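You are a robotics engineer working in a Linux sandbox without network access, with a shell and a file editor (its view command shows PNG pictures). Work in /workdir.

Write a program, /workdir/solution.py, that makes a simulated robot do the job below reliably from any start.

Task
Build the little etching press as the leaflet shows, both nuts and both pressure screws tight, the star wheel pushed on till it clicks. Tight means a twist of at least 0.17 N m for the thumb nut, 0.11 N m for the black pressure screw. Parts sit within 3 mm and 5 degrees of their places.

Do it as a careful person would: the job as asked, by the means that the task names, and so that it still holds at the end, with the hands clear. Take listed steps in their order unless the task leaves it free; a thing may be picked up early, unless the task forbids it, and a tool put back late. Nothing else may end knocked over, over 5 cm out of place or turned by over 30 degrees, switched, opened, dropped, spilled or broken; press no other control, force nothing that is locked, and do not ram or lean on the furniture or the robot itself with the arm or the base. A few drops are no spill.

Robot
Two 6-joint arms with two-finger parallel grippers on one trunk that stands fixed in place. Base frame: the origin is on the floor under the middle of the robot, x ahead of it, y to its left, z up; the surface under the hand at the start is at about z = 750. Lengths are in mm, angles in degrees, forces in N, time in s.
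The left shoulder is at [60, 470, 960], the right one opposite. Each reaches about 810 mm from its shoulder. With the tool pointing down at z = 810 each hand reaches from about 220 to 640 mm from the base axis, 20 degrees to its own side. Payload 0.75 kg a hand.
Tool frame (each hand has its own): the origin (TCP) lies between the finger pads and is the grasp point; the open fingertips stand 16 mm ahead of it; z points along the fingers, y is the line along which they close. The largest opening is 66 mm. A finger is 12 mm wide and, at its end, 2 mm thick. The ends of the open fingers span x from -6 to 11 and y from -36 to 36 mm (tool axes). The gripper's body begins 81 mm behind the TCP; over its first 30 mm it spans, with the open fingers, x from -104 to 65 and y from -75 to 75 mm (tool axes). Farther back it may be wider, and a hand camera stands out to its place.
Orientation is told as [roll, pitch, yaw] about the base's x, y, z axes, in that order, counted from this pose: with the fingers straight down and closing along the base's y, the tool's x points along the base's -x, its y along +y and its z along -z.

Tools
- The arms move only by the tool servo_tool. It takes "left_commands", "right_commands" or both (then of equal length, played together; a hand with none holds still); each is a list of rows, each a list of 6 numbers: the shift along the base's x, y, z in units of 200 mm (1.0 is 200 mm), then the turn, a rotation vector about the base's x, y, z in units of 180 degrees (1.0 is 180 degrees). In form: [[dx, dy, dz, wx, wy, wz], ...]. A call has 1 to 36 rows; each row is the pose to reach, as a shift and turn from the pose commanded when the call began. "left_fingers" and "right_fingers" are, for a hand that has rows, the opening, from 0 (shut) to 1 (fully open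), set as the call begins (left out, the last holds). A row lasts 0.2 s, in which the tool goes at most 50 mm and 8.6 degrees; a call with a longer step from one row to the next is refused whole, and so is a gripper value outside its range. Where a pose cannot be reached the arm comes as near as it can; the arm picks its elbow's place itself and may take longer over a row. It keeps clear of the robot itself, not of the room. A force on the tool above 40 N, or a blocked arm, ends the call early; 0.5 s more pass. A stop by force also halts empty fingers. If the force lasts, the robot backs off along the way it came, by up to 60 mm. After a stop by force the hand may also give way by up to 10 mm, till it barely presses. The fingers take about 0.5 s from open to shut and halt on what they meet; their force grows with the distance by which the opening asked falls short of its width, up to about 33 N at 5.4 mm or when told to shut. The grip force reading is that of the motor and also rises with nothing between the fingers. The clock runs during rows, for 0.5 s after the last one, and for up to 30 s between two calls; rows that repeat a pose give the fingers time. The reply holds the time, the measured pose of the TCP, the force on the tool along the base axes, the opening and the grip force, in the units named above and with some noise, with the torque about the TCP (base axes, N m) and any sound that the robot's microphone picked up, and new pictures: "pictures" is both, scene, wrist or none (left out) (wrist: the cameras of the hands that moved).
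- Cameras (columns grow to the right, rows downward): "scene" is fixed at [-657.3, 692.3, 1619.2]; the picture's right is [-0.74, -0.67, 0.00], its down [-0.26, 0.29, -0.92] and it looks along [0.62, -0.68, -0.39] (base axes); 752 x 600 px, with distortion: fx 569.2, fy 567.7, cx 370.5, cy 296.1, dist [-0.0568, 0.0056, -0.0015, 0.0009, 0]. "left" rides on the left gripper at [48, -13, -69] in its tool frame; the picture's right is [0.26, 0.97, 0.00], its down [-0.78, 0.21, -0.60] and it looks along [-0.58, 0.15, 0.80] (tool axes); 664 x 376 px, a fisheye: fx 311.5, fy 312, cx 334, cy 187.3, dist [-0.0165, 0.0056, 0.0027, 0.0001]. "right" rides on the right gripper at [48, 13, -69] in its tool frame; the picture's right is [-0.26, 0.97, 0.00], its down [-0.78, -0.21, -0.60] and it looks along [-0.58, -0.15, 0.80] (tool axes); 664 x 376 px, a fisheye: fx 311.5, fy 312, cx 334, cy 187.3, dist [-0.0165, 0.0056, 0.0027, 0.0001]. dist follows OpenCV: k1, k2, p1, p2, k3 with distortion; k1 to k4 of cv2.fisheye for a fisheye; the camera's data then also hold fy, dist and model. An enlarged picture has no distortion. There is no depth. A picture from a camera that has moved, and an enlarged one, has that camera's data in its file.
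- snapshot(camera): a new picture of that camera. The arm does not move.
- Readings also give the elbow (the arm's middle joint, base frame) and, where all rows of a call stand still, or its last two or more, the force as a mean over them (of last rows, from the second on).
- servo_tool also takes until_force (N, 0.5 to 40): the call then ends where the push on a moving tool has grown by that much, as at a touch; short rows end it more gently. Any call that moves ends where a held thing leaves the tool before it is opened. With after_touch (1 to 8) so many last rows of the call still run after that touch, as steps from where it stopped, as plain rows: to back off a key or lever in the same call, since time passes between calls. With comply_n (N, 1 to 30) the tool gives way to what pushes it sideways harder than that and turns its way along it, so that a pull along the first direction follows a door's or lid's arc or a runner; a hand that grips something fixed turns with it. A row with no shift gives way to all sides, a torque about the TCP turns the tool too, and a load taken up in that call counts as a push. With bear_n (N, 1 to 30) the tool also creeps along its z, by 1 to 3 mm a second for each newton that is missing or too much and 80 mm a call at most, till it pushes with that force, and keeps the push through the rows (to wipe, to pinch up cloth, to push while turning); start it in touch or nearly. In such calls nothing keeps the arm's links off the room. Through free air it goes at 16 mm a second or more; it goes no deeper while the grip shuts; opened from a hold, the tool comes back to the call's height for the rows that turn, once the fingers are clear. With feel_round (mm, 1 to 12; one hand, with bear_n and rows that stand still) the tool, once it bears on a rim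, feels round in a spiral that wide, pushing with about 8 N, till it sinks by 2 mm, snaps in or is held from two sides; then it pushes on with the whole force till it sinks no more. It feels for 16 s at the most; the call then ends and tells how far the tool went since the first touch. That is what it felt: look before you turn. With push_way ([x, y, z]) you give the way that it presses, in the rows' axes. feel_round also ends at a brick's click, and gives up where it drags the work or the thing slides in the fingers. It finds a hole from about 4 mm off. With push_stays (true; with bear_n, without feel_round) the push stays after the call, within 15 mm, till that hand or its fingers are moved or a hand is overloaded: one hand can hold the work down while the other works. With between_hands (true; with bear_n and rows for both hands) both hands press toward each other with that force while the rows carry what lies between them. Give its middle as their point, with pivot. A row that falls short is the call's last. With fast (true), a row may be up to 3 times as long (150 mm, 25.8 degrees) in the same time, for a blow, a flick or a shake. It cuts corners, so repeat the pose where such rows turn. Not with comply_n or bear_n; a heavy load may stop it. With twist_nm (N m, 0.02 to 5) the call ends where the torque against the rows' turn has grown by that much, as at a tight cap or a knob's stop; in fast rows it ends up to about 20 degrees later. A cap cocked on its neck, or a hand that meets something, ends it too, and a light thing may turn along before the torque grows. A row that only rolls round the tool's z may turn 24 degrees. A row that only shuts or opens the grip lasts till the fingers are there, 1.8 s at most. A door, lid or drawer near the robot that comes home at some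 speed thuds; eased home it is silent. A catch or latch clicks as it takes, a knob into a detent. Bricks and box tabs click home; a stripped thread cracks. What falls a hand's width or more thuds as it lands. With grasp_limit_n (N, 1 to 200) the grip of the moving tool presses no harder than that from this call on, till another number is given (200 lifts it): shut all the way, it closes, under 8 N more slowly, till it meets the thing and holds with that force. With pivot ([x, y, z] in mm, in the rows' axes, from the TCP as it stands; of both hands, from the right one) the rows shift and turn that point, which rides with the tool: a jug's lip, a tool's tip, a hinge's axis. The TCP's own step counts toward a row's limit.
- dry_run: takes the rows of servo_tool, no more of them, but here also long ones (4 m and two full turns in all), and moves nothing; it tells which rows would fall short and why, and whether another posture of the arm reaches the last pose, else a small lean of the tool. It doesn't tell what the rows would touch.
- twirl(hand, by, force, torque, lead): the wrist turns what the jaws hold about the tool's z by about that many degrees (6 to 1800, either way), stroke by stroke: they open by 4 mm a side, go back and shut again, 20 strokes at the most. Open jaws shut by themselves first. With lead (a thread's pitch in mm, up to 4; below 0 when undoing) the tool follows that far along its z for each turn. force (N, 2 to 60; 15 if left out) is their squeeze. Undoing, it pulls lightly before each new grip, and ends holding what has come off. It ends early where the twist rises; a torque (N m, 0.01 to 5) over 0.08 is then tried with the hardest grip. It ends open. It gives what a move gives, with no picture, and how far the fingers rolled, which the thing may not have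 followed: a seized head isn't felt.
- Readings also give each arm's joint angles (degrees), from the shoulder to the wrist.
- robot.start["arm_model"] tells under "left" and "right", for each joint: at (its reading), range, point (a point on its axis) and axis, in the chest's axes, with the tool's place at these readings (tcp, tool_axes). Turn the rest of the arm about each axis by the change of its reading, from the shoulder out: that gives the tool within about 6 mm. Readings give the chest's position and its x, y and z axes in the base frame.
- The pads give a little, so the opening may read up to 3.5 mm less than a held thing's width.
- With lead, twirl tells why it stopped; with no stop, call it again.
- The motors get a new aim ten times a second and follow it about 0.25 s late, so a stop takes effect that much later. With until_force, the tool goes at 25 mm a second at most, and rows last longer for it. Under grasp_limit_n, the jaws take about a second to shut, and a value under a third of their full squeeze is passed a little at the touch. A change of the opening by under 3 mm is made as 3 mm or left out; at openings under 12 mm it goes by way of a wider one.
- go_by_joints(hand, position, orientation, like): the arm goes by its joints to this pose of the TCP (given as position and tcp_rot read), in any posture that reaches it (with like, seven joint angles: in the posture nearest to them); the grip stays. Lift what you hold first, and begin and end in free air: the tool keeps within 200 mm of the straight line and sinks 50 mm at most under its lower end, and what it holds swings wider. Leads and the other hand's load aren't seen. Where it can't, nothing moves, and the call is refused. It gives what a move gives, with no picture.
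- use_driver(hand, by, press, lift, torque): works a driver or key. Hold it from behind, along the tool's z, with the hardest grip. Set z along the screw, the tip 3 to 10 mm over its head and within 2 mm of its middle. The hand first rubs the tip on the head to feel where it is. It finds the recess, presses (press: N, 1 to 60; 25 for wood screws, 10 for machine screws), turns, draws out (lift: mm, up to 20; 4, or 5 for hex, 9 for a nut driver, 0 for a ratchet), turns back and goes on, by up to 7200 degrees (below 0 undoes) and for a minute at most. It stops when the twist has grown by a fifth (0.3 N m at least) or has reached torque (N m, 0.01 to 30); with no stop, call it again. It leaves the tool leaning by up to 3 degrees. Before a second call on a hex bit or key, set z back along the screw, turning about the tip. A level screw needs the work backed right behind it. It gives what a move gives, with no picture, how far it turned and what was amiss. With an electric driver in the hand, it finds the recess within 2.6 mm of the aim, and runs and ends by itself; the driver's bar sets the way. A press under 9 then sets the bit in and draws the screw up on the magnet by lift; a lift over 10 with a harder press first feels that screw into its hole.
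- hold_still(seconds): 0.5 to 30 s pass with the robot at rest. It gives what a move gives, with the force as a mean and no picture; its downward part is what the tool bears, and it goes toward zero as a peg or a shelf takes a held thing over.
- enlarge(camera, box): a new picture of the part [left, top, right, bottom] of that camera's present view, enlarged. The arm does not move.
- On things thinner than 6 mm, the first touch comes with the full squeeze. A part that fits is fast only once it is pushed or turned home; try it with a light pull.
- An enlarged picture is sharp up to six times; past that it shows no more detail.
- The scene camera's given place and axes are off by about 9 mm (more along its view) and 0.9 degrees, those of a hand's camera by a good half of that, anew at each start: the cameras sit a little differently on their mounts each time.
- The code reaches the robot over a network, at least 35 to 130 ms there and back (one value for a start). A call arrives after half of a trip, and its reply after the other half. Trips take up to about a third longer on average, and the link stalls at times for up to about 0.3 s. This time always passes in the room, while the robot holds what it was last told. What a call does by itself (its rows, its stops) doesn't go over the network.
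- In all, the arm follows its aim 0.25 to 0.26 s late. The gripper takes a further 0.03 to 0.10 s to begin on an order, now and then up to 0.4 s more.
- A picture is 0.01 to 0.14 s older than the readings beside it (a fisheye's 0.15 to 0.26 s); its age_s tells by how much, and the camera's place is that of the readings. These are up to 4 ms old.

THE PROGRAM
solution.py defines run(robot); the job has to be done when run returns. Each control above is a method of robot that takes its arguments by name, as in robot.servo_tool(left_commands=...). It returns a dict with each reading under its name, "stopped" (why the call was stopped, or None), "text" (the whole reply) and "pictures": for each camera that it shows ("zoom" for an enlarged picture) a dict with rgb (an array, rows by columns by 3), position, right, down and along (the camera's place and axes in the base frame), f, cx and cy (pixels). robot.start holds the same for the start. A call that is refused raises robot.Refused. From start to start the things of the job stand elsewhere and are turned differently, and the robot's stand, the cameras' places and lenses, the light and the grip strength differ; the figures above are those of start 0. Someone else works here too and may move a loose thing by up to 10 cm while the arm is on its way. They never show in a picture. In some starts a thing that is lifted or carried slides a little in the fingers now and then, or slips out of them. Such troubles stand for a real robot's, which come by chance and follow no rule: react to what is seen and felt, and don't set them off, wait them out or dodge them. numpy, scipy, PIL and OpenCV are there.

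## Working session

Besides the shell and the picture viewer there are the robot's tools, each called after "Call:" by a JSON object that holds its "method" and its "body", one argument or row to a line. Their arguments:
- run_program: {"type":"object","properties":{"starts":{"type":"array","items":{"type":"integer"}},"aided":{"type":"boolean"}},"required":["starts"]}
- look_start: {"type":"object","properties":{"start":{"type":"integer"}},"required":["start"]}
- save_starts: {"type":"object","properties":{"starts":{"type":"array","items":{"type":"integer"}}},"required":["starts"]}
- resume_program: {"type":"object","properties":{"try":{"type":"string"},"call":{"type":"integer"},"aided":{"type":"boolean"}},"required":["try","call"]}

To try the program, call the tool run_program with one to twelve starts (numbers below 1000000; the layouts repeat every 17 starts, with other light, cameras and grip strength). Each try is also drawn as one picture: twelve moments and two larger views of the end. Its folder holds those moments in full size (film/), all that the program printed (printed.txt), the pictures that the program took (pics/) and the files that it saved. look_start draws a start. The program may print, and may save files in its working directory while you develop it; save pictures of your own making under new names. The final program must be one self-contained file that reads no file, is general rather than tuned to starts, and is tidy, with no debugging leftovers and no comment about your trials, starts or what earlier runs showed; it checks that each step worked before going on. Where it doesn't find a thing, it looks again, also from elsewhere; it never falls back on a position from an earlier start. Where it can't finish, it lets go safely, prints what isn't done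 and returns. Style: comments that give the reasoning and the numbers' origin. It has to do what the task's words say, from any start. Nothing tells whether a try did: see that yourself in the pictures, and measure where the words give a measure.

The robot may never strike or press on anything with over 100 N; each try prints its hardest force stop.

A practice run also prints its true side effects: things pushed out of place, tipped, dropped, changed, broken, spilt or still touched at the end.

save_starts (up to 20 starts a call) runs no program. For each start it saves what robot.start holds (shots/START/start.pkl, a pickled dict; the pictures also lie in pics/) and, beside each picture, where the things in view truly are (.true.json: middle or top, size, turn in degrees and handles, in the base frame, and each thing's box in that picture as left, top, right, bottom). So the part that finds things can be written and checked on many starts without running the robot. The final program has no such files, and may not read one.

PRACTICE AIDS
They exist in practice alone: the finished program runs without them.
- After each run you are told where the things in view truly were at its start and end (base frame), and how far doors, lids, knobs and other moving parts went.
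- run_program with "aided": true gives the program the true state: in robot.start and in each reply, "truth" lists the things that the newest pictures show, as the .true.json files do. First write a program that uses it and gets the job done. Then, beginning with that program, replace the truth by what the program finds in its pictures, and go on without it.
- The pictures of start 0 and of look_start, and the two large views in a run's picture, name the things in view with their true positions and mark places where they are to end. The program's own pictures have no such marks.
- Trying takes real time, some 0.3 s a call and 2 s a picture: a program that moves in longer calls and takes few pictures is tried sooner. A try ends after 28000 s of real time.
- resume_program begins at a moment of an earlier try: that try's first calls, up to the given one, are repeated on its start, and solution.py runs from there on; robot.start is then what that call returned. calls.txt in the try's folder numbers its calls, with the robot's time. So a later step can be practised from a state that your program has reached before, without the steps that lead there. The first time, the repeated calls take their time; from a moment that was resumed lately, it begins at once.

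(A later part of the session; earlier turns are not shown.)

```bash
cd /workdir; cat src/10_geometry.py src/20_pictures.py
```

```text
import numpy as np
import cv2
from scipy.ndimage import gaussian_filter1d
from scipy.spatial import ConvexHull
from scipy.spatial.transform import Rotation

cv2.setNumThreads(1)

# ---------------------------------------------------------------------------------------------
# Poses are 4 x 4 matrices, in mm and degrees; most helpers also take stacks of them.
# ---------------------------------------------------------------------------------------------
X, Y, Z = np.eye(3)
SAME = np.eye(4)


def length(v):
    return np.linalg.norm(v, axis=-1)


def unit(v):
    v = np.asarray(v, float)
    return v / np.maximum(length(v), 1e-12)[..., None]


def pose(p=(0, 0, 0), R=np.eye(3)):
    p, R = np.asarray(p, float), np.asarray(R, float)
    T = np.zeros(np.broadcast_shapes(p.shape[:-1], R.shape[:-2]) + (4, 4))
    T[..., :3, :3], T[..., :3, 3], T[..., 3, 3] = R, p, 1
    return T


def turn(axis, degrees):
    K = np.cross(np.eye(3), unit(axis)[..., None, :])
    a = np.radians(degrees)[..., None, None]
    return pose(R=np.eye(3) + np.sin(a) * K + (1 - np.cos(a)) * K @ K)


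def inv(T):
    R = np.swapaxes(T[..., :3, :3], -1, -2)
    return pose(-(R @ T[..., :3, 3:])[..., 0], R)


def at(T, P):
    """The points P, given in the axes of T."""
    P = np.asarray(P, float)
    if P.ndim == 1:
        return T[..., :3, :3] @ P + T[..., :3, 3]
    return P @ np.swapaxes(T[..., :3, :3], -1, -2) + T[..., None, :3, 3]


def step(x):
    """The pose of six numbers: a shift and a rotation vector."""
    x = np.asarray(x, float)
    return pose(x[..., :3]) @ turn(x[..., 3:], length(x[..., 3:]))


def as_step(T):
    w = Rotation.from_matrix(T[..., :3, :3].reshape(-1, 3, 3)).as_rotvec(degrees=True)
    return np.concatenate([T[..., :3, 3], w.reshape(T.shape[:-2] + (3,))], -1)


def angle(a, b):
    return np.degrees(np.arccos(np.clip((unit(a) * unit(b)).sum(-1), -1, 1)))


def grid(xs, ys, zs):
    return [(x, y, z) for x in xs for y in ys for z in zs]


def between(a, b, pitch):
    """Points from a to b, both included, at most pitch apart."""
    a, b = np.asarray(a, float), np.asarray(b, float)
    return np.linspace(a, b, int(length(b - a) / pitch) + 2)


# ---------------------------------------------------------------------------------------------
# Solid models, built of convex pieces.
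# ---------------------------------------------------------------------------------------------
def loft(bottom, top):
    """The corners and edges of the solid between two outlines."""
    n = len(bottom)
    edges = [e for i in range(n) for e in ((i, (i + 1) % n), (n + i, n + (i + 1) % n), (i, n + i))]
    return np.vstack([bottom, top]).astype(float), edges


def prism(outline, axis, lo, hi):
    outline = np.array(outline, float)
    return loft(np.insert(outline, axis, lo, 1), np.insert(outline, axis, hi, 1))


def box(x0, x1, y0, y1, z0, z1):
    return prism([(x0, y0), (x1, y0), (x1, y1), (x0, y1)], 2, z0, z1)


def lathe(profile, T=SAME):
    """The cones of a turned part from its (z, radius) profile."""
    return [(T, *a, *b) for a, b in zip(profile, profile[1:]) if b[0] > a[0]]


def circle(centre, r, n, T=SAME):
    a = np.arange(n) * 2 * np.pi / n
    out = np.c_[np.cos(a), np.sin(a), 0 * a]
    return at(T, centre + r * out), np.cross(Z, out) @ T[:3, :3].T


class Shape:
    """A solid that can tell what it hides and which of its edges an eye sees. Its edge points lie
    `pitch` mm apart; on a knurled part the true edges wave round them by `rough` mm."""
    SKEW = np.array([.36, .48, .8])     # any direction that no edge has

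    def __init__(self, prisms=(), cones=(), balls=(), rings=(), lines=(), pitch=1.0, rough=0.):
        self.cones, self.balls, self.pitch, self.rough = cones, balls, pitch, rough
        self.bodies = [V for V, _ in prisms]
        self.bodies += [np.vstack([circle(z0 * Z, r0, 16, T)[0], circle(z1 * Z, r1, 16, T)[0]])
                        for T, z0, r0, z1, r1 in cones]
        self.bodies += [np.vstack([circle(c + r * np.sin(a) * Z, r * np.cos(a), 8)[0]
                                   for a in (-1.2, -.45, .45, 1.2)]) for c, r in balls]
        self.corners = np.vstack(self.bodies)
        self.middle = (self.corners.min(0) + self.corners.max(0)) / 2
        self.radius = length(self.corners - self.middle).max()
        planes = [np.unique(ConvexHull(V).equations.round(6), axis=0) for V in self.bodies]
        self.planes = np.vstack(planes).astype(np.float32)
        self.first = np.cumsum([0] + [len(p) for p in planes[:-1]])

        pieces = [self.line(V[i], V[j]) for V, edges in prisms for i, j in edges]
        if pieces:
            # Where two pieces meet flush, half or all of a small ring round the seam is solid: no edge.
            P, D = map(np.vstack, zip(*pieces))
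            u = unit(np.cross(D, self.SKEW))
            solid = sum(self.holds(P + .15 * (np.cos(a) * u + np.sin(a) * np.cross(D, u))).astype(int)
                        for a in np.arange(24) * np.pi / 12 + .05)
            keep = (np.abs(solid - 12) > 1) & (solid < 23)
            pieces = [(P[keep], D[keep])]
        pieces += [self.line(*np.array(ends, float)) for ends in lines]
        rims = {(id(T), z, r): (z * Z, r, T) for T, z0, r0, z1, r1 in cones for z, r in ((z0, r0), (z1, r1))}
        for centre, r, T in list(rims.values()) + [(np.array(c, float), r, SAME) for c, r in rings]:
            pieces.append(circle(centre, r, max(int(2 * np.pi * r / pitch), 12), T))
        self.P, self.D = map(np.vstack, zip(*pieces))
        self.sketches = {}

    def line(self, a, b):
        n = max(int(round(length(b - a) / self.pitch)), 1)
        return a + np.outer((np.arange(n) + .5) / n, b - a), np.tile(unit(b - a), (n, 1))

    def holds(self, P, grow=0.):
        heights = P.astype(np.float32) @ self.planes[:, :3].T + self.planes[:, 3]
        return (np.maximum.reduceat(heights, self.first, axis=1) < grow).any(1)

    def hides(self, P, eye, grow=-.08):
        """Which lines of sight from the eye to the points P pass through the solid."""
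        normals, offsets = self.planes[:, :3], self.planes[:, 3] - np.float32(grow)
        s, e = P.astype(np.float32) @ normals.T + offsets, normals @ eye.astype(np.float32) + offsets
        with np.errstate(divide='ignore', invalid='ignore'):
            t = s / (s - e)
        enter = np.maximum.reduceat(np.where(s > 0, np.where(e > 0, 2, t), 0), self.first, axis=1)
        leave = np.minimum.reduceat(np.where((s <= 0) & (e > 0), t, 1), self.first, axis=1)
        return (enter < leave).any(1)

    def edges(self, eye):
        """Points and directions of the edges and outlines that the eye sees."""
        pieces = [(self.P, self.D)]
        for T, z0, r0, z1, r1 in self.cones:
            e = at(inv(T), eye)
            c = (r0 + (r1 - r0) / (z1 - z0) * (e[2] - z0)) / max(np.hypot(e[0], e[1]), 1e-6)
            if abs(c) < .98:
                for a in np.arctan2(e[1], e[0]) + np.arccos(c) * np.array([1, -1]):
                    out = np.array([np.cos(a), np.sin(a), 0])
                    pieces.append(self.line(*at(T, [r0 * out + z0 * Z, r1 * out + z1 * Z])))
        for c, r in self.balls:
            w, k = unit(eye - c), r / length(eye - c)
            u = unit(np.cross(w, self.SKEW))
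            pieces.append(circle(r * k * Z, r * np.sqrt(1 - k * k), 24, pose(c, np.c_[u, np.cross(w, u), w])))
        P, D = map(np.vstack, zip(*pieces))
        seen = ~self.hides(P, eye)
        return P[seen], D[seen]

    def sketch(self, eye):
        """Some 70 of those edge points, kept for directions about 12 degrees apart: for quick searches."""
        key = tuple(np.round(unit(eye - self.middle) * 5).astype(int))
        if key not in self.sketches:
            P, D = self.edges(self.middle + 250 * unit(np.array(key) + .1))
            pick = np.linspace(0, len(P) - 1, 70).astype(int)
            self.sketches[key] = P[pick], D[pick]
        return self.sketches[key]


# ---------------------------------------------------------------------------------------------
# Pictures, and fitting a model's edges to them.
# ---------------------------------------------------------------------------------------------
class Picture:
    """A hand camera's picture. Whoever takes it adds q (the joints) and camera (its pose)."""

    def __init__(self, data):
        self.rgb = np.asarray(data['rgb'])
        self.size = np.array(self.rgb.shape[1::-1])
        self.f = np.array([data['f'], data.get('fy', data['f'])])
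        self.centre = np.array([data['cx'], data['cy']]) - .5       # pixel middles lie at halves
        self.bend = np.r_[data['dist'][3::-1], 1] if data.get('model') == 'fisheye' else None
        U, _, Vt = np.linalg.svd(np.c_[data['right'], data['down'], data['along']])
        self.told = pose(data['position'], U @ Vt)
        self.q = self.camera = self.fingers = None
        self.cast, self.kept = np.ones(3), {}

    def project(self, P):
        """Pixels of points given in the camera's axes."""
        if self.bend is None:
            return self.centre + self.f * P[..., :2] / np.maximum(P[..., 2:], 1e-3)
        r = np.maximum(length(P[..., :2]), 1e-9)
        a = np.minimum(np.arctan2(r, P[..., 2]), 1.5)
        return self.centre + self.f * P[..., :2] * (a * np.polyval(self.bend, a * a) / r)[..., None]

    def rays(self, uv):
        m = (np.asarray(uv, float) - self.centre) / self.f
        if self.bend is None:
            return unit(np.concatenate([m, np.ones_like(m[..., :1])], -1))
        a = d = np.maximum(length(m), 1e-9)[..., None]
        for _ in range(6):
            a = d / np.polyval(self.bend, a * a)
        return np.concatenate([m / d * np.sin(a), np.cos(a)], -1)

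    def pixels(self, P):
        return self.project(at(inv(self.camera), P))

    def on_plane(self, uv, z):
        """Where the pixels' rays meet the level z."""
        eye, rays = self.camera[:3, 3], self.rays(uv) @ self.camera[:3, :3].T
        return eye + rays * ((z - eye[2]) / np.minimum(rays[..., 2], -.05))[..., None]

    def shows(self, uv, margin=4):
        """Which pixels lie in the picture and are not behind the hand's own fingers."""
        inside = (uv > margin).all(-1) & (uv < self.size - 1 - margin).all(-1)
        if self.fingers is None:
            return inside
        return inside & ~self.sample(self.fingers, uv)

    def sample(self, layer, uv):
        u, v = np.moveaxis(np.clip(uv + .5, 0, self.size - 1).astype(int), -1, 0)
        return layer[v, u]

    def blurred(self, scale):
        if scale not in self.kept:
            self.kept[scale] = cv2.GaussianBlur(self.rgb.astype(np.float32), (0, 0), .6 * scale)
        return self.kept[scale]

    def colour(self, name):
        """A mask of the pixels of that colour, with the camera's cast taken out. The table has hue 33
        at saturation 0.4, the bushes 30 at 0.45, brass 41 to 45 at 0.65."""
        if name not in self.kept:
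            hue, saturation, value = cv2.split(cv2.cvtColor(self.blurred(1) / np.float32(255 * self.cast),
                                                            cv2.COLOR_RGB2HSV))
            bright = np.percentile(value[::4, ::4], 80)
            lit = value > .12 * bright
            mask = {'green': lambda: (abs(hue - 150) < 40) & (saturation > .2) & lit,
                    'red': lambda: (abs(hue - 182) > 164) & (saturation > .45) & lit,
                    'brass': lambda: (abs(hue - 49) < 13) & (saturation > .5) & lit,
                    'wood': lambda: (abs(hue - 28) < 9) & (saturation > .33) & lit,
                    'black': lambda: (value < .45 * bright) & ((saturation < .3) | ~lit),
                    'pale': lambda: saturation < .3}[name]()
            self.kept[name] = mask if self.fingers is None else mask & ~self.fingers
        return self.kept[name]

    def edge_maps(self, scale):
        """For eight directions, how clear an edge of that direction lies within a pixel; the picture
        is shrunk by scale. Edges across the direction count against it, so that clutter scores low."""
        if ('edges', scale) not in self.kept:
            small = cv2.resize(self.rgb, None, fx=1 / scale, fy=1 / scale, interpolation=cv2.INTER_AREA)
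            small = cv2.GaussianBlur(small.astype(np.float32), (0, 0), .6)
            gx, gy = (cv2.Sobel(small, -1, *order, scale=1 / 8) for order in ((1, 0), (0, 1)))
            xx, yy, xy = (gx * gx).sum(2), (gy * gy).sum(2), (gx * gy).sum(2)
            contrast = (xx + yy) / (small.mean(2) + 25) ** 2
            strength = contrast / (contrast + .05 ** 2)
            twice = np.arctan2(2 * xy, xx - yy)
            if self.fingers is not None:
                strength *= cv2.resize(self.fingers.astype(np.uint8), small.shape[1::-1]) == 0
            maps = np.array([cv2.dilate(strength * np.maximum(np.cos(twice - k * np.pi / 4), 0) ** 3,
                                        np.ones((3, 3))) for k in range(8)])
            self.kept['edges', scale] = (maps - .3 * np.roll(maps, 4, 0)).astype(np.float16)
        return self.kept['edges', scale]

    def edges_across(self, uv, normal, reach):
        """Where the picture has edges along each normal within reach pixels, and how clear (0 to 1)."""
        scale = max(1, int(reach / 8))
        n = int(np.ceil(reach / scale)) + 3
        d, along = np.arange(-n, n + 1) * scale, normal[:, ::-1] * [1, -1]
        profile = 0
        for t in (-3, -1.5, 0, 1.5, 3):
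            m = (uv[:, None] + t * scale ** .5 * along[:, None] + d[:, None] * normal[:, None]).astype(np.float32)
            profile += cv2.remap(self.blurred(scale), m[..., 0], m[..., 1], cv2.INTER_LINEAR,
                                 borderMode=cv2.BORDER_REPLICATE) / 5
        slope = length(gaussian_filter1d(profile, .8, axis=1, order=1))
        a, b, c = slope[:, 2:-4], slope[:, 3:-3], slope[:, 4:-2]
        peak = (b > a) & (b >= c)
        where = d[3:-3] + scale * np.where(peak, .5 * (a - c) / np.minimum(a - 2 * b + c, -1e-9), 0)
        contrast = (b / (profile[:, 3:-3].mean(2) + 25)) ** 2
        return where, np.where(peak, contrast / (contrast + .03 ** 2), 0)


NUDGES = step(np.eye(6) * .01)


def seen_edges(shape, T, picture, blockers=()):
    """The model's edge points that the picture should show, their pixels and the edges' normals there."""
    Tc = inv(picture.camera) @ T
    P, D = shape.edges(inv(Tc)[:3, 3])
    uv = picture.project(at(Tc, P))
    along = picture.project(at(Tc, P + D)) - uv
    seen = picture.shows(uv) & (length(along) > .25 * picture.f[0] / length(at(Tc, P)))
    for other, place in blockers:
        if seen.any():
            seen[seen] = ~other.hides(at(inv(place) @ T, P[seen]), at(inv(place), picture.camera[:3, 3]))
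    return P[seen], uv[seen], unit(along[seen])[:, ::-1] * [1, -1]


class Fit:
    """The pose T near the given one at which the model's edges lie on those of the picture.

    doubt holds the standard deviations of the expected pose (shift of its middle, turn), along `axes`.
    The search begins `span` mm to both sides of each edge and narrows to 3 pixels. score is the mean
    clearness of the edges found within about a pixel: over 0.5 for the right thing, about 0.3 for
    anything else. evidence also counts their length, to choose between models; weakest is the score
    of the side that shows least."""

    def __init__(self, shape, T, picture, doubt, span, blockers=(), expected=None, axes=SAME):
        self.T, self.score, self.count, self.evidence, self.weakest = T, 0, 0, 0, 0
        expected = T if expected is None else expected
        R = (inv(axes) @ expected)[:3, :3]
        A = np.block([[R, R @ np.cross(np.eye(3), np.radians(shape.middle)).T], [0 * R, R]]) / np.c_[doubt]
        self.weight = prior = A.T @ A
        per_mm = picture.f[0] / length(at(T, shape.middle) - picture.camera[:3, 3])
        near = np.hypot(1.2, shape.rough * per_mm)
        widest = np.clip(span * per_mm / near, 3.3, 40)
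        for reach in near * np.geomspace(widest, 2.5, int(np.log(widest / 2.5) / .4) + 2):
            P, uv, normal = seen_edges(shape, self.T, picture, blockers)
            if not len(P):
                return
            J = ((picture.project(at(inv(picture.camera) @ self.T @ NUDGES, P)) - uv) * normal).sum(2).T / .01
            where, clear = picture.edges_across(uv, normal, reach)
            off, x, i = as_step(inv(expected) @ self.T), np.zeros(6), np.arange(len(J))
            for spread in reach * np.array([.7, .6, .5, .42, .35, .3, .3]):
                pull = clear * np.exp(-.5 * ((where - (J @ x)[:, None]) / spread) ** 2)
                best = pull.argmax(1)
                weighted = J.T * pull[i, best] / (2 * spread) ** 2
                self.weight = prior + weighted @ J
                x = np.linalg.solve(self.weight, weighted @ where[i, best] - prior @ off)
            self.T = self.T @ step(x)
        scores = (clear * np.exp(-.5 * ((where - (J @ x)[:, None]) / near) ** 2)).max(1)
        self.score, self.count = scores.mean(), len(J)
        self.evidence = (self.score - .3) * self.count * shape.pitch
        out = normal * np.sign(((uv - uv.mean(0)) * normal).sum(1))[:, None]
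        sides = circle(0, 1, 12)[0][:, :2] @ out.T > .87
        self.weakest = min((scores[side].mean() for side in sides if side.mean() > .06), default=0)


def polish(shape, fit, picture, doubt, blockers=(), expected=None, axes=SAME):
    """Bevels give a part parallel edges a millimetre apart, and a fit may catch on the wrong ones. So it
    is shaken, most along the line of sight, and begun anew until that no longer helps."""
    random, idle, middle = np.random.default_rng(0), 0, pose(shape.middle)
    while idle < (3 if fit.score > .8 else 12):
        shake = random.normal(size=7)
        sight = unit(at(fit.T, shape.middle) - picture.camera[:3, 3])
        T = pose(2 * shake[6] * sight) @ fit.T @ middle @ step(shake[:6] * np.repeat([.7, 45 / shape.radius], 3)) @ inv(middle)
        other = Fit(shape, T, picture, doubt, 2 + idle % 2, blockers, expected, axes)
        idle = 0 if other.score > fit.score + .01 else idle + 1
        fit = max(fit, other, key=lambda fit: fit.score)
    return fit


def slide(shape, poses, picture, within):
    """Slides the sketch of each pose over the picture by up to `within` mm. Gives the best scores and
    the poses, shifted on their level to where they score so, best first."""
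    Tc = inv(picture.camera) @ poses
    middle = at(Tc, shape.middle)
    per_mm = picture.f[0] / np.median(length(middle))
    scale = max(1, int(round(shape.radius * per_mm / 24)))
    maps = picture.edge_maps(scale)
    P, D = map(np.array, zip(*[shape.sketch(eye) for eye in inv(Tc)[:, :3, 3]]))
    uv = picture.project(at(Tc, P))
    along = picture.project(at(Tc, P + D)) - uv
    direction = np.round(np.arctan2(-along[..., 0], along[..., 1]) * 8 / np.pi).astype(int) % 8
    n = int(within * per_mm / scale / 2) + 1
    shifts = 2 * (np.indices((2 * n + 1, 2 * n + 1)).reshape(2, -1).T - n)
    spots = np.round((uv + .5) / scale - .5).astype(np.int32)
    scores, best = [], []
    for k, (u, v) in zip(direction, np.swapaxes(spots, 1, 2)):
        score = maps[k, np.clip(v + shifts[:, 1:], 0, maps.shape[1] - 1),
                     np.clip(u + shifts[:, :1], 0, maps.shape[2] - 1)].mean(1, dtype=np.float32)
        scores.append(score.max())
        best.append(shifts[score.argmax()])
    middles, order = at(poses, shape.middle), np.argsort(scores)[::-1]
    found = picture.on_plane(picture.project(middle) + scale * np.array(best), middles[:, 2])
    return np.array(scores)[order], (pose(found - middles) @ poses)[order]
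```

```bash
cd /workdir; cat src/30_models.py src/05_dev.py
```

```text
# ---------------------------------------------------------------------------------------------
# The press and the hand. All sizes were measured by fitting these models to close-up pictures.
# The world's axes are those of the press frame: the origin lies in the middle of its
# underside, x runs along the rollers away from the nameplate, y along the bed, z up.
# ---------------------------------------------------------------------------------------------
CHEEK, NOTCH, STUD = 39, 72, 21     # x of the cheeks' middles; y of the guides' notches, of the studs


def plate(a, b, h, top, bottom, z=0):
    """The pieces of a plate of half sizes a and b and height h, with bevels at its top and bottom."""
    rings = [[(x * (a - c), y * (b - c), z + up) for x, y in ((-1, -1), (1, -1), (1, 1), (-1, 1))]
             for c, up in ((bottom, 0), (0, bottom), (0, h - top), (top, h))]
    return [loft(p, q) for p, q in zip(rings, rings[1:]) if p != q]


def frame_shape(more=(), pitch=2.5):
    half_cheek = [[(10.4, 8), (29, 8), (29, 105), (12.4, 105), (10.4, 103)],        # post
                  [(29, 8), (67.7, 8), (67.7, 38.3), (66, 40), (29, 40)],           # rail
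                  [(67.7, 8), (76.3, 8), (76.3, 31), (67.7, 31)],                   # under the notch
                  [(76.3, 8), (92, 8), (86, 40), (78, 40), (76.3, 38.3)]]           # end
    prisms, studs = [box(-55, 55, -95, 95, 0, 8), *more], []
    for x in (-CHEEK, CHEEK):
        prisms += [box(x - 6, x + 6, -10.4, 10.4, 8, 12)]
        prisms += [prism(np.array(o) * [side, 1], 0, x - 6, x + 6) for o in half_cheek for side in (-1, 1)]
        studs += lathe([(105, 3), (125, 3), (126, 2)], pose((x, -STUD * np.sign(x), 0)))
    label = [(-45.1, 32, 17.3), (-45.1, 64, 17.3), (-45.1, 64, 29.4), (-45.1, 32, 29.4)]
    return Shape(prisms, studs, lines=list(zip(label, np.roll(label, 1, 0))), pitch=pitch)


FRAME, CAPPED = frame_shape(), frame_shape(plate(48.1, 29, 8, 1, 0, 105), 1.5)     # the latter has its crosshead on

BOARD = (-220, 112, -410, 412)      # the kit is laid out on this board: x from, x to, y from, y to
BOARD_TOP, TABLE_TOP = -5., -15.    # the frame has 5 mm feet, and the board is 10 mm thick
LEAFLET = Shape([prism([(143, -15), (400, -15), (400, 330), (225, 330)], 1, -215, 215)], pitch=200)
REACH = 680     # the hands stay this near to the frame's middle: a wall stands 725 mm to its side


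def walls(y):
    return Shape([box(-600, 500, *sorted((side * y, side * 900)), 0, 2000) for side in (-1, 1)], pitch=900)


# The robot's own platform in the base frame, with the 15 mm by which its controller keeps off it.
PLATFORM = Shape([box(-200, 180, -700, 700, 700, 845)], pitch=900)


def ground(P):
    """The level under these points: the board, or the table round it."""
    x, y = P[..., 0], P[..., 1]
    return np.where((x > BOARD[0]) & (x < BOARD[1]) & (y > BOARD[2]) & (y < BOARD[3]), BOARD_TOP, TABLE_TOP)


# A finger's cross sections (z, x from, x to, y from, y to), y counted from half the opening.
FINGER = [(16, -2.5, 8, 0, 1.5), (-20, -15.5, 15, 3.5, 17.6), (-42, -27, 26, 5.5, 27), (-68, -22, 22, 7, 27)]
FINGERTIP = np.array([2.5, 0, 16])


def finger_pieces(opening):
    pieces = []
    for side in (1, -1):
        rings = [[(x, side * (opening / 2 + y), z) for x, y in ((x0, y0), (x1, y0), (x1, y1), (x0, y1))]
                 for z, x0, x1, y0, y1 in FINGER]
        pieces += [loft(a, b) for a, b in zip(rings, rings[1:])]
    return pieces


def skin(pieces, pitch):
    """Points over the sides of lofted pieces."""
    points = []
    for V, _ in pieces:
        n = len(V) // 2
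        for ring in np.linspace(V[:n], V[n:], int(length(V[n:] - V[:n]).max() / pitch) + 2):
            points += [between(a, b, pitch)[1:] for a, b in zip(ring, np.roll(ring, 1, 0))]
    return np.vstack(points)


TIP_SKIN, ROOT_SKIN = skin(finger_pieces(0)[:1], 4.5), skin(finger_pieces(0)[1:3], 10)


RAIL, HOUSING, WRIST = (-22, 22, -75, 75, -95, -67), (-104, -24, -23, 23, -130, -81), (-35, 35, -35, 35, -230, -95)
HAND = Shape(finger_pieces(30) + [box(*b) for b in (RAIL, HOUSING, WRIST, (25, 70, -35, 35, -105, -50))], pitch=100)


def hand_skin(*cameras):
    """Points over the rest of the hand: the fingers' rail, the housing beside it, the camera's cube
    round each of its possible places, and the wrist."""
    boxes = [RAIL, HOUSING, np.c_[np.min(cameras, 0) - (15, 15, 20), np.max(cameras, 0) + (15, 15, 10)].ravel()]
    fronts = [grid(np.arange(x0 + 11, x1, 13), np.arange(y0 + 11, y1, 13), [z1]) for x0, x1, y0, y1, _, z1 in boxes]
    return np.vstack([skin([box(*b) for b in boxes], 13), *fronts, skin([box(*WRIST)], 24)])


def both_fingers(points, opening):
    points = points + opening / 2 * Y
    return np.vstack([points, points * [1, -1, 1]])


def pinches(points, closing, leans, depth):
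    """Tool poses in a part's axes. The fingers close along that axis and their tips pass the point by
    depth; at lean 0 they point along -z. The camera may be on either side."""
    grips = []
    for point in points:
        for lean in leans:
            for y in (closing, -closing):
                R = turn(closing, lean) @ pose(R=np.c_[np.cross(y, -Z), y, -Z])
                grips.append(pose(point) @ R @ pose(depth * Z - FINGERTIP))
    return np.array(grips)


class Kind:
    """A kind of part.

    rests: for each way it can lie, the turn from its own axes and the yaw after which that repeats;
    alike: turns that leave it as it is; holds: (width, tool poses) for each way to take it, surest first;
    colour, tinted: points within the solid that show in that colour; squeeze: the grip's limit in N;
    stand: the height and shape of what the kit holds it on; sure: the least score of a true fit."""

    def __init__(self, name, count, shape, colour, tinted, rests, alike, holds=(), squeeze=200, stand=(0, None),
                 sure=.5):
        self.name, self.count, self.shape, self.squeeze, self.sure = name, count, shape, squeeze, sure
        self.colour, self.tinted, (self.raised, self.stand) = colour, np.array(tinted, float), stand
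        self.alike, self.round = np.array(alike), len(alike) > 4
        self.rests = [(pose(-at(R, shape.middle) * [1, 1, 0] - at(R, shape.corners)[:, 2].min() * Z) @ R, period)
                      for R, period in rests]
        if holds:
            self.grips = np.vstack([grips for _, grips in holds])
            self.widths, self.risks = np.vstack([[(w, 1.5 * k)] * len(grips) for k, (w, grips) in enumerate(holds)]).T
            free = [not shape.holds(P, 8).any() for P in at(self.grips, hand_skin((48, 0, -69)))]
            self.grips, self.widths, self.risks = self.grips[free], self.widths[free], self.risks[free]

    def lying(self, pitch, steady=False):
        """Its poses on a level at the origin, at yaws this far apart; steady ones rest squarely."""
        return np.vstack([turn(Z, np.arange(0, period, pitch)) @ T for T, period in self.rests
                          if not steady or abs(T[2, :3]).max() > .999])


def block_shape(flat, peak):
    """A bearing block: a core with a V seat, 20 x 12.8, between two flanges that straddle a cheek.
    Its flat end and the peaks of its V are at these heights."""
    up = np.sign(peak - flat)
    end, floor = peak - 1.7 * up, peak - 5.7 * up
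    flange = [(6.4, flat + up), (7.4, flat), (9.4, flat), (9.4, end - up), (8.4, end), (7.4, end), (6.4, end - up)]
    half = [(4.3, flat), (10, flat), (10, peak), (4.3, floor)]
    return Shape([prism(np.array(flange) * [side, 1], 1, -14, 14) for side in (-1, 1)]
                 + [prism(np.array(half) * [side, 1], 0, -6.35, 6.35) for side in (-1, 1)]
                 + [box(-6.35, 6.35, -4.3, 4.3, *sorted((flat, floor)))], pitch=.8)


def roller_shape(half, shaft=None):
    """A roller along z from the profile of its half; the long shaft points to -z."""
    other = [(-z, r) for z, r in half[::-1]]
    if shaft:
        other[:2] = [(z - shaft + half[-1][0], r) for z, r in other[:2]]
    return Shape(cones=lathe(other + half), pitch=1.5)


def cradle(r):
    return 7, Shape([box(r / 2, r + 7, -r - 2, r + 2, z - 4, z + 4) for z in (-20, 20)], pitch=20)


def plinth(a, b):
    return 9, Shape([box(4 - a, a - 4, 4 - b, b - 4, -9, 0)], pitch=20)


def star_shape():
    cones, balls = lathe([(0, 10.5), (34.6, 10.5), (36, 9.1)]), []
    for R in turn(Z, np.arange(0, 360, 90)):
        cones += lathe([(10.5, 2.5), (37, 2.5)], pose(9 * Z) @ R @ turn(Y, 90))
        balls.append((at(R, (43.3, 0, 9)), 6.4))
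    return Shape(cones=cones, balls=balls, pitch=1.2)


SPINS, HALF_TURN = turn(Z, np.arange(0, 360, 15)), [SAME, turn(Z, 180)]
ON_SIDE, ON_END, UPSIDE_DOWN = turn(Y, 90), turn(X, 90), turn(X, 180)
ALL_ROUND, FROM_ABOVE, ACROSS = np.arange(-180, 180, 7.5), np.arange(-67.5, 68, 7.5), np.arange(45, 136, 7.5)
ON_FLANGE = np.arange(-56, -39, 2)      # a block taken by one flange lets the hand lean toward a far slot
ROLLER = [(26.5, 15), (28, 13.5), (28, 5), (34, 5), (34, 10), (44, 10), (44, 5), (45.2, 5), (46, 4.2)]
AXIS = grid([0], [0], [-24, -12, 0, 12, 24])
BLOCK_RESTS = [(SAME, 180), (UPSIDE_DOWN, 180), (ON_SIDE, 360), (ON_END, 360)]
BOTH_WAYS = np.vstack([SPINS, UPSIDE_DOWN @ SPINS])

SHORT = Kind('short bearing block', 2, block_shape(0, 11.7), 'brass', grid([-8, 0, 8], [-8, 0, 8], [4]), BLOCK_RESTS, HALF_TURN,
             [(18.8, pinches([(0, 0, 6)], X, ALL_ROUND, 2)), (28, pinches([(0, 0, 6)], Y, ALL_ROUND[::2], 4)),
              (28, pinches([(-8.3, 0, 5.2)], Y, ON_FLANGE, 0))])
TALL = Kind('tall bearing block', 2, block_shape(25.7, 0), 'red', grid([-7, 7], [-8, 8], [8, 15, 22]), BLOCK_RESTS, HALF_TURN,
            [(18.8, pinches([(0, 0, 18)], X, ALL_ROUND, 2)), (28, pinches([(0, 0, 15)], Y, ALL_ROUND[::2], 6)),
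             (28, pinches([(-8.3, 0, 17)], Y, ON_FLANGE, 0))])
LOWER = Kind('lower roller', 1, roller_shape(ROLLER), 'pale', AXIS, [(ON_SIDE, 180)], BOTH_WAYS,
             [(30, pinches([(0, 0, 0)], Y, ACROSS, 6))], stand=cradle(15))
UPPER = Kind('long-shafted roller', 1, roller_shape(ROLLER, 67), 'pale', AXIS, [(ON_SIDE, 360)], SPINS,
             [(30, pinches([(0, 0, 0)], Y, ACROSS, 6))], stand=cradle(15))
GUIDE = Kind('guide roller', 2, roller_shape([(30.1, 8), (31.6, 6.5), (31.6, 4), (44.5, 4), (45, 3.5)]),
             'pale', AXIS, [(ON_SIDE, 180)], BOTH_WAYS, [(16, pinches([(0, 0, 0)], Y, ACROSS, 4))], stand=cradle(8))
BED = Kind('bed', 1, Shape(plate(29, 100, 8, .5, .5), pitch=2), 'pale', grid([-20, 20], [-80, -40, 0, 40, 80], [7]),
           [(SAME, 180)], HALF_TURN, [(58, pinches([(0, 0, 4.5)], X, FROM_ABOVE, 1.5))], stand=plinth(29, 100), sure=.65)
FELT = Kind('felt', 1, Shape(plate(27, 55.2, 5, .5, .5), pitch=2), 'pale', grid([-20, 20], [-45, -20, 0, 20, 45], [4]),
            [(SAME, 180)], HALF_TURN, [(54, pinches([(0, 43, 2.5)], X, FROM_ABOVE, 1.5))], squeeze=14,
            stand=plinth(27, 55), sure=.65)
CROSSHEAD = Kind('crosshead', 1,
                 Shape(plate(48.1, 29, 8, 1, 0),
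                       rings=[((s * CHEEK, y, 8), r) for s in (-1, 1) for y, r in ((-s * STUD, 3.5), (0, 4.25))]),
                 'green', grid([-25, 0, 25], [-20, 0, 20], [7]), [(SAME, 180)], HALF_TURN,
                 [(58, pinches([(0, 0, 4.5)], Y, FROM_ABOVE, 1.5))], stand=plinth(48, 29))
NUT = Kind('thumb nut', 2,
           Shape(cones=lathe([(0, 7.5), (4, 7.5), (4, 12.32), (14, 12.32)]),
                 rings=[((0, 0, 0), 3.5), ((0, 0, 14), 3.5)], pitch=.8, rough=.2),
           'brass', circle(10 * Z, 8, 8)[0], [(SAME, 1), (UPSIDE_DOWN, 1), (ON_SIDE, 360)], SPINS,
           [(25, pinches([(0, 0, 9.5)], Y, ALL_ROUND[8:-7], 3)), (25, pinches([(0, 0, 6)], Y, FROM_ABOVE + 180, 1.5))],
           sure=.45)
SCREW = Kind('pressure screw', 2,
             Shape(cones=lathe([(0, 2.5), (1.4, 3.9), (10.9, 3.9), (10.9, 6), (13.9, 6), (13.9, 4), (35.9, 4),
                                (35.9, 13.75), (47, 13.75), (49, 11.8)]), pitch=.8, rough=.2),
             'black', [*circle(42 * Z, 8, 4)[0], *grid([0], [0], [6, 12, 20, 28])],
             [(ON_SIDE, 360), (UPSIDE_DOWN, 1), (turn(Y, 74), 360)], SPINS,
             [(27.5, pinches([(0, 0, 42.5)], Y, ALL_ROUND, 3))], sure=.52)
STAR = Kind('star wheel', 1, star_shape(), 'red', circle(9 * Z, 43.3, 4)[0], [(SAME, 90)], SPINS,
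            [(21, pinches([(0, 0, 26)], Y, FROM_ABOVE, 5))])
NUT.rim, SCREW.rim = 10.5, 43       # the height at which the fingers turn them
BUSH = Kind('wooden bush', 2, Shape(cones=lathe([(0, 13), (16, 13)]), rings=[((0, 0, 16), 4.5)], pitch=.8),
            'wood', circle(14 * Z, 9, 8)[0], [(SAME, 1)], SPINS)
KINDS = [UPPER, LOWER, GUIDE, BED, FELT, CROSSHEAD, STAR, SCREW, TALL, NUT, SHORT, BUSH]
import pickle, time, os  # DEV
def note(*a):  # DEV
    import numpy  # DEV
    with numpy.printoptions(precision=2, suppress=True, linewidth=200), open('notes.txt', 'a') as f:  # DEV
        print('%.0f|' % time.process_time(), *[round(float(x), 2) if isinstance(x, (float, numpy.floating)) else x for x in a], file=f)  # DEV
def truth(arm, kind, T):  # DEV
    import sys; sys.path.insert(0, '/workdir/dev'); import devaid  # DEV
    return devaid.truth(arm, kind, T)  # DEV
def keep(*a):  # DEV
    import sys; sys.path.insert(0, '/workdir/dev'); import devaid  # DEV
    return devaid.keep(globals(), *a)  # DEV
```

```bash
cd /workdir; cat src/40_arm.py
```

```text
# ---------------------------------------------------------------------------------------------
# One arm. Joint angles q: shoulder azimuth, upper arm from the upright, elbow bend, forearm roll,
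# wrist bend, tool roll. Link lengths and ranges follow from robot.start["arm_model"].
# ---------------------------------------------------------------------------------------------
UPPER_ARM, FOREARM, TOOL = 305.94, 300., 199.7
OPEN = 66.
DOWN = turn(Y, 180)                 # the tool at roll, pitch and yaw 0
# Some degrees inside the joints' ranges, and off the straight wrist and the stretched elbow, where the
# readings go astray.
LOWEST = np.array([-120, -45, 17, -160, 12, -168])
HIGHEST = np.array([120, 79, 152, 160, 120, 168])
# Friction holds each joint this far short of its aim, and it gives way this far per N m (measured
# by pressing on the board).
PLAY = np.array([.29, .6, .36, .1, .1, .2])
GIVE = np.array([.7, .23, .24, 1.05, .55, 0])
# How far the arm may differ from what the motors tell: its foot (6), each joint's zero (6) and the
# camera's mount (6). The foot's values also take up the first, rough sight of the frame.
ARM_DOUBT = np.array([40, 40, 20, 1, 1, 8, .01, 1.2, 1.2, 5, 4, 4, 5, 5, 12, .6, .6, .6])


def links(q):
    """The poses of the six links, counted from the shoulder."""
    T, poses = SAME, []
    for j, (axis, reach) in enumerate(((Z, 0), (Y, 0), (Y, UPPER_ARM), (Z, FOREARM), (Y, 0), (Z, 0))):
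        T = T @ pose(reach * Z) @ turn(axis, q[..., j])
        poses.append(T)
    return poses


def forward(q):
    return links(q)[-1] @ pose(TOOL * Z)


def inverse(T):
    """Joint angles with the elbow up; where T is too far, the elbow comes out straight."""
    wrist = T[..., :3, 3] - TOOL * T[..., :3, 2]
    far = length(wrist)
    bend = np.arccos(np.clip((far ** 2 - UPPER_ARM ** 2 - FOREARM ** 2) / (2 * UPPER_ARM * FOREARM), -1, 1))
    lean = np.arccos(wrist[..., 2] / far) - np.arctan2(FOREARM * np.sin(bend), UPPER_ARM + FOREARM * np.cos(bend))
    q = np.degrees([np.arctan2(wrist[..., 1], wrist[..., 0]), lean, bend])
    M = turn(Y, -q[1] - q[2]) @ turn(Z, -q[0]) @ T
    rest = [np.arctan2(M[..., 1, 2], M[..., 0, 2]), np.arccos(np.clip(M[..., 2, 2], -1, 1)),
            np.arctan2(M[..., 2, 1], -M[..., 2, 0])]
    return np.stack([*q, *np.degrees(rest)], -1)


def give(q, loads):
    """Degrees by which each joint gives way to loads: (link, mm along its z, force in the shoulder's axes)."""
    L, torque = links(q), np.zeros(np.shape(q))
    for j, axis in enumerate((2, 1, 1, 2, 1, 2)):
        for link, out, force in loads:
            if link >= j:
                lever = at(L[link], out * Z) - L[j][..., :3, 3]
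                torque[..., j] += (np.cross(lever / 1000, force) * L[j][..., :3, axis]).sum(-1)
    return GIVE * torque


def sag(q):
    """How far the links' weights (N, fitted to the arm's droop) draw each joint."""
    return give(q, [(1, .7 * UPPER_ARM, -5.8 * Z), (2, .35 * FOREARM, -2.9 * Z), (3, -.15 * FOREARM, -2.9 * Z),
                    (5, 92, -4.9 * Z)])


def reachable(q, slack=0):
    return ((q > LOWEST - slack) & (q < HIGHEST + slack)).all(-1)


def paced(postures, pace):
    """Rows along a chain of postures, at pace mm or 8 degrees a row, easing in and out."""
    dense = np.vstack([postures[0], *(between(a, b, 1.5)[1:] for a, b in zip(postures, postures[1:]))])
    d = as_step(inv(forward(dense[:-1])) @ forward(dense[1:]))
    time = np.r_[0, np.cumsum(np.maximum(length(d[:, :3]) / pace, length(d[:, 3:]) / 8) + 1e-9)]
    n = int(time[-1] + 2.2)
    speeds = np.minimum(1, np.minimum(np.arange(n) + 1, np.arange(n, 0, -1) - .5) / 2)
    ticks = np.cumsum(speeds) / speeds.sum() * time[-1]
    return np.stack([np.interp(ticks, time, column) for column in dense.T], 1)


class Trouble(Exception):
    """A step did not go as planned."""


class Hopeless(Exception):
    """No further try would help."""


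class Arm:
    """Turns true tool poses into commands and readings into true poses.

    The motors' readings are off by several degrees, but in a steady way: a fixed error of the arm's
    foot, of each joint's zero and of the camera's mount. These are solved from sights of the frame."""

    def __init__(self, robot, name):
        self.robot, self.name, self.heard = robot, name, ''
        start = robot.start
        self.shoulder = pose(np.add(start['arm_model'][name]['point'][1], np.round(start['chest position'])))
        self.read(start)
        self.lens = Picture(start['pictures'][name])
        self.told_mount = inv(self.told) @ self.lens.told
        self.skin = hand_skin(self.told_mount[:3, 3])
        self.told_foot = pose((-500, 0, -760)) @ self.shoulder      # a guess until the frame is found
        self.sights = []
        self.errors, self.doubt = np.zeros(18), np.diag(ARM_DOUBT ** 2)
        self.aim, self.anchored = self.told, False      # the commanded pose, and whether it is sure
        self.bias, self.side = np.zeros(6), np.zeros(6)
        self.opening, self.held, self.cast = OPEN, None, np.ones(3)

    def read(self, reply):
        self.reply = reply
        rot = Rotation.from_euler('xyz', reply[self.name + '_tcp_rot'], degrees=True).as_matrix()
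        self.told = pose(reply[self.name + '_position'], rot) @ DOWN
        self.q = inverse(inv(self.shoulder) @ self.told)
        self.width = reply[self.name + '_grip_width']
        self.heard += str(reply.get('heard') or '')

    def call(self, control, **arguments):
        try:
            self.read(getattr(self.robot, control)(**arguments))
        except self.robot.Refused as refusal:
            raise Trouble(f'the {self.name} arm refused: {refusal}')

    # ----- true poses
    def tool(self, q=None, errors=None):
        e = self.errors if errors is None else errors
        return self.told_foot @ step(e[..., :6]) @ forward((self.q if q is None else q) + e[..., 6:12])

    def mount(self, errors=None):
        return self.told_mount @ step((self.errors if errors is None else errors)[..., 12:])

    def camera(self, q=None, errors=None):
        return self.tool(q, errors) @ self.mount(errors)

    def joints(self, T):
        q = inverse(inv(self.told_foot @ step(self.errors[:6])) @ T)
        return np.where(q[..., 2:3] > 1, q - self.errors[6:12], 0)      # 0 is never reachable

    def camera_slopes(self, q):
        """How the frame's pose in the camera's axes changes with each error, for a stack of postures."""
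        nudged = self.camera(q[:, None], self.errors + .01 * np.eye(18))
        return np.swapaxes(as_step(nudged @ inv(self.camera(q))[:, None]), 1, 2) / .01

    def calibrate(self, picture, fit):
        """Takes one more sight of the frame into the estimate of the arm's errors."""
        floor = np.diag(np.square([.1, .1, .1, .03, .03, .03]))        # the readings' rounding
        self.sights.append((picture.q, inv(fit.T) @ picture.camera, np.linalg.inv(np.linalg.inv(fit.weight) + floor)))
        q, cameras, weights = map(np.array, zip(*self.sights))
        prior = np.diag(ARM_DOUBT ** -2.)
        for round_ in range(8):
            miss, J = as_step(cameras @ inv(self.camera(q))), self.camera_slopes(q)
            odd = np.einsum('ni,nij,nj->n', miss, weights, miss) * (round_ > 2)
            W = weights / (1 + odd / 30)[:, None, None]                # a false sight counts little
            self.doubt = np.linalg.inv(prior + np.einsum('nia,nij,njb->ab', J, W, J))
            self.errors = self.errors + self.doubt @ (np.einsum('nia,nij,nj->a', J, W, miss) - prior @ self.errors)

    # ----- pictures
    def picture(self, data, mask_fingers=True):
        picture = Picture(data)
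        picture.q = inverse(inv(self.shoulder) @ picture.told @ inv(self.told_mount))
        picture.camera, picture.cast = self.camera(picture.q), self.cast
        if mask_fingers:
            mask = np.zeros(picture.rgb.shape[:2], np.uint8)
            for piece in finger_pieces(self.width):
                P = at(inv(self.mount()), skin([piece], 8))
                uv = picture.project(P[P[:, 2] > 5])
                cv2.fillConvexPoly(mask, cv2.convexHull(np.clip(uv, -9000, 9000).astype(np.int32)), 1)
            rim = 2 * int(picture.f[0] / 110) + 1       # about 0.7 mm more at the fingertips
            picture.fingers = cv2.dilate(mask, np.ones((rim, rim))) > 0
        return picture

    def snapshot(self):
        return self.picture(self.robot.snapshot(camera=self.name)['pictures'][self.name])

    def zoom(self, middle, radius, mask_fingers=True):
        """An enlarged picture of the ball round that point."""
        P = at(inv(self.camera()), middle)
        half = np.clip(self.lens.f[0] * radius / length(P), 32, self.lens.size[1] / 2 - 1)
        uv = np.clip(self.lens.project(P), half, self.lens.size - half)
        reply = self.robot.enlarge(camera=self.name, box=[int(v) for v in (*(uv - half), *(uv + half))])
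        return self.picture(reply['pictures']['zoom'], mask_fingers)

    def look(self, shape, T):
        """The sharpest picture that holds all of the shape."""
        middle = at(T, shape.middle)
        if shape.radius + 8 > .5 * length(middle - self.camera()[:3, 3]):
            return self.snapshot()
        return self.zoom(middle, shape.radius + 14)

    # ----- moving
    def anchor(self):
        """Rows count from the commanded pose, which no reply tells; this makes it known. Free air only."""
        T = self.shoulder @ forward(self.q - sag(self.q))
        rot = Rotation.from_matrix((T @ DOWN)[:3, :3]).as_euler('xyz', degrees=True)
        try:
            self.call('go_by_joints', hand=self.name, position=T[:3, 3].tolist(), orientation=rot.tolist())
        except Trouble:
            return
        self.aim, self.anchored = T, True
        self.bias, self.side = np.zeros(6), np.zeros(6)

    def forget_aim(self):
        """At a stop the commanded pose becomes the measured one, and the arm then sags under it."""
        self.aim, self.anchored = self.shoulder @ forward(self.q - sag(self.q)), False
        self.bias, self.side = np.zeros(6), np.zeros(6)

    def yielding(self, q, push):
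        """Degrees by which the joints give way when the finger pads push with that force."""
        return give(q, [(5, TOOL + 10, push @ (self.told_foot @ step(self.errors[:6]))[:3, :3])])

    def aims(self, path, push=None):
        """The commands that take the joints along the path: each leads its joint by the play. For a push
        (a force at the finger pads) it leads further by what the joint gives way under it: an aim
        simply set beyond the work would press mostly sideways, as the arm is far stiffer along its reach."""
        here, side, sides = self.q, self.side, []
        for q in path:
            moves = abs(q - here) > .04
            here, side = np.where(moves, q, here), np.where(moves, np.sign(q - here), side)
            sides.append(side)
        lead = PLAY * np.array(sides)
        if push is not None:
            lead += self.yielding(path, push)
        return self.shoulder @ forward(path - sag(path) + self.bias + lead), side

    def rows(self, aims):
        turns = as_step(aims @ inv(self.aim))[:, 3:]
        for before, w in zip(turns, turns[1:]):     # past half a turn, count on instead of jumping back
            w -= 360 * unit(w) * (length(w - before) > 180)
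        return np.c_[(aims[:, :3, 3] - self.aim[:3, 3]) / 200, turns / 180].round(6).tolist()

    def send(self, aims, **options):
        self.call('servo_tool', **{self.name + '_commands': self.rows(aims)}, **options)
        self.aim = aims[-1]
        if self.reply['stopped']:
            self.forget_aim()
            raise Trouble(f"the {self.name} arm was stopped: {self.reply['stopped']}")

    def follow(self, path, rest=3, learn=.5, push=None, **options):
        """Goes along a path of joint angles, one row each, and rests for some rows: the soft joints
        take a second to come to a stand. In free air, the share `learn` of what they then miss is
        added to their aims from there on."""
        aims, self.side = self.aims(np.array([*path] + [path[-1]] * rest), push)
        rows = []
        for a, b in zip([self.aim, *aims], aims):       # taking up the play can make a row too long
            d = as_step(inv(a) @ b)
            n = int(max(length(d[:3]) / 49, length(d[3:]) / 8.5)) + 1
            rows += [a @ step(d * k / n) for k in range(1, n + 1)]
        while rows:
            n = np.argmax(np.r_[length(np.array(self.rows(np.array(rows[:36])))[:, 3:]) > .9, True])
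            self.send(np.array(rows[:n]), **options)
            rows = rows[n:]
        self.bias = self.bias + learn * np.clip(path[-1] - self.q, -1.5, 1.5)

    def trace(self, tools, rest=3, learn=.5, **options):
        """Goes through these tool poses, one row each."""
        path = self.joints(tools)
        if not reachable(path, 4).all() or abs(np.diff([self.q, *path], axis=0)).max() > 45:
            raise Trouble(f'the {self.name} arm cannot reach that far')
        self.follow(path, rest, learn, **options)

    def glide(self, T, pace=6., rest=3, learn=.5, **options):
        """A slow move in a straight line, at pace mm a row."""
        here = self.tool()
        d = as_step(inv(here) @ T)
        n = int(max(length(d[:3]) / pace, length(d[3:]) / 4)) + 1
        self.trace(here @ step(np.outer(np.arange(1, n + 1) / n, d)), rest, learn, **options)

    def set_fingers(self, opening, **options):
        self.opening = opening
        self.send(self.aim[None], **{self.name + '_fingers': float(np.clip(opening / OPEN, 0, 1))}, **options)
```

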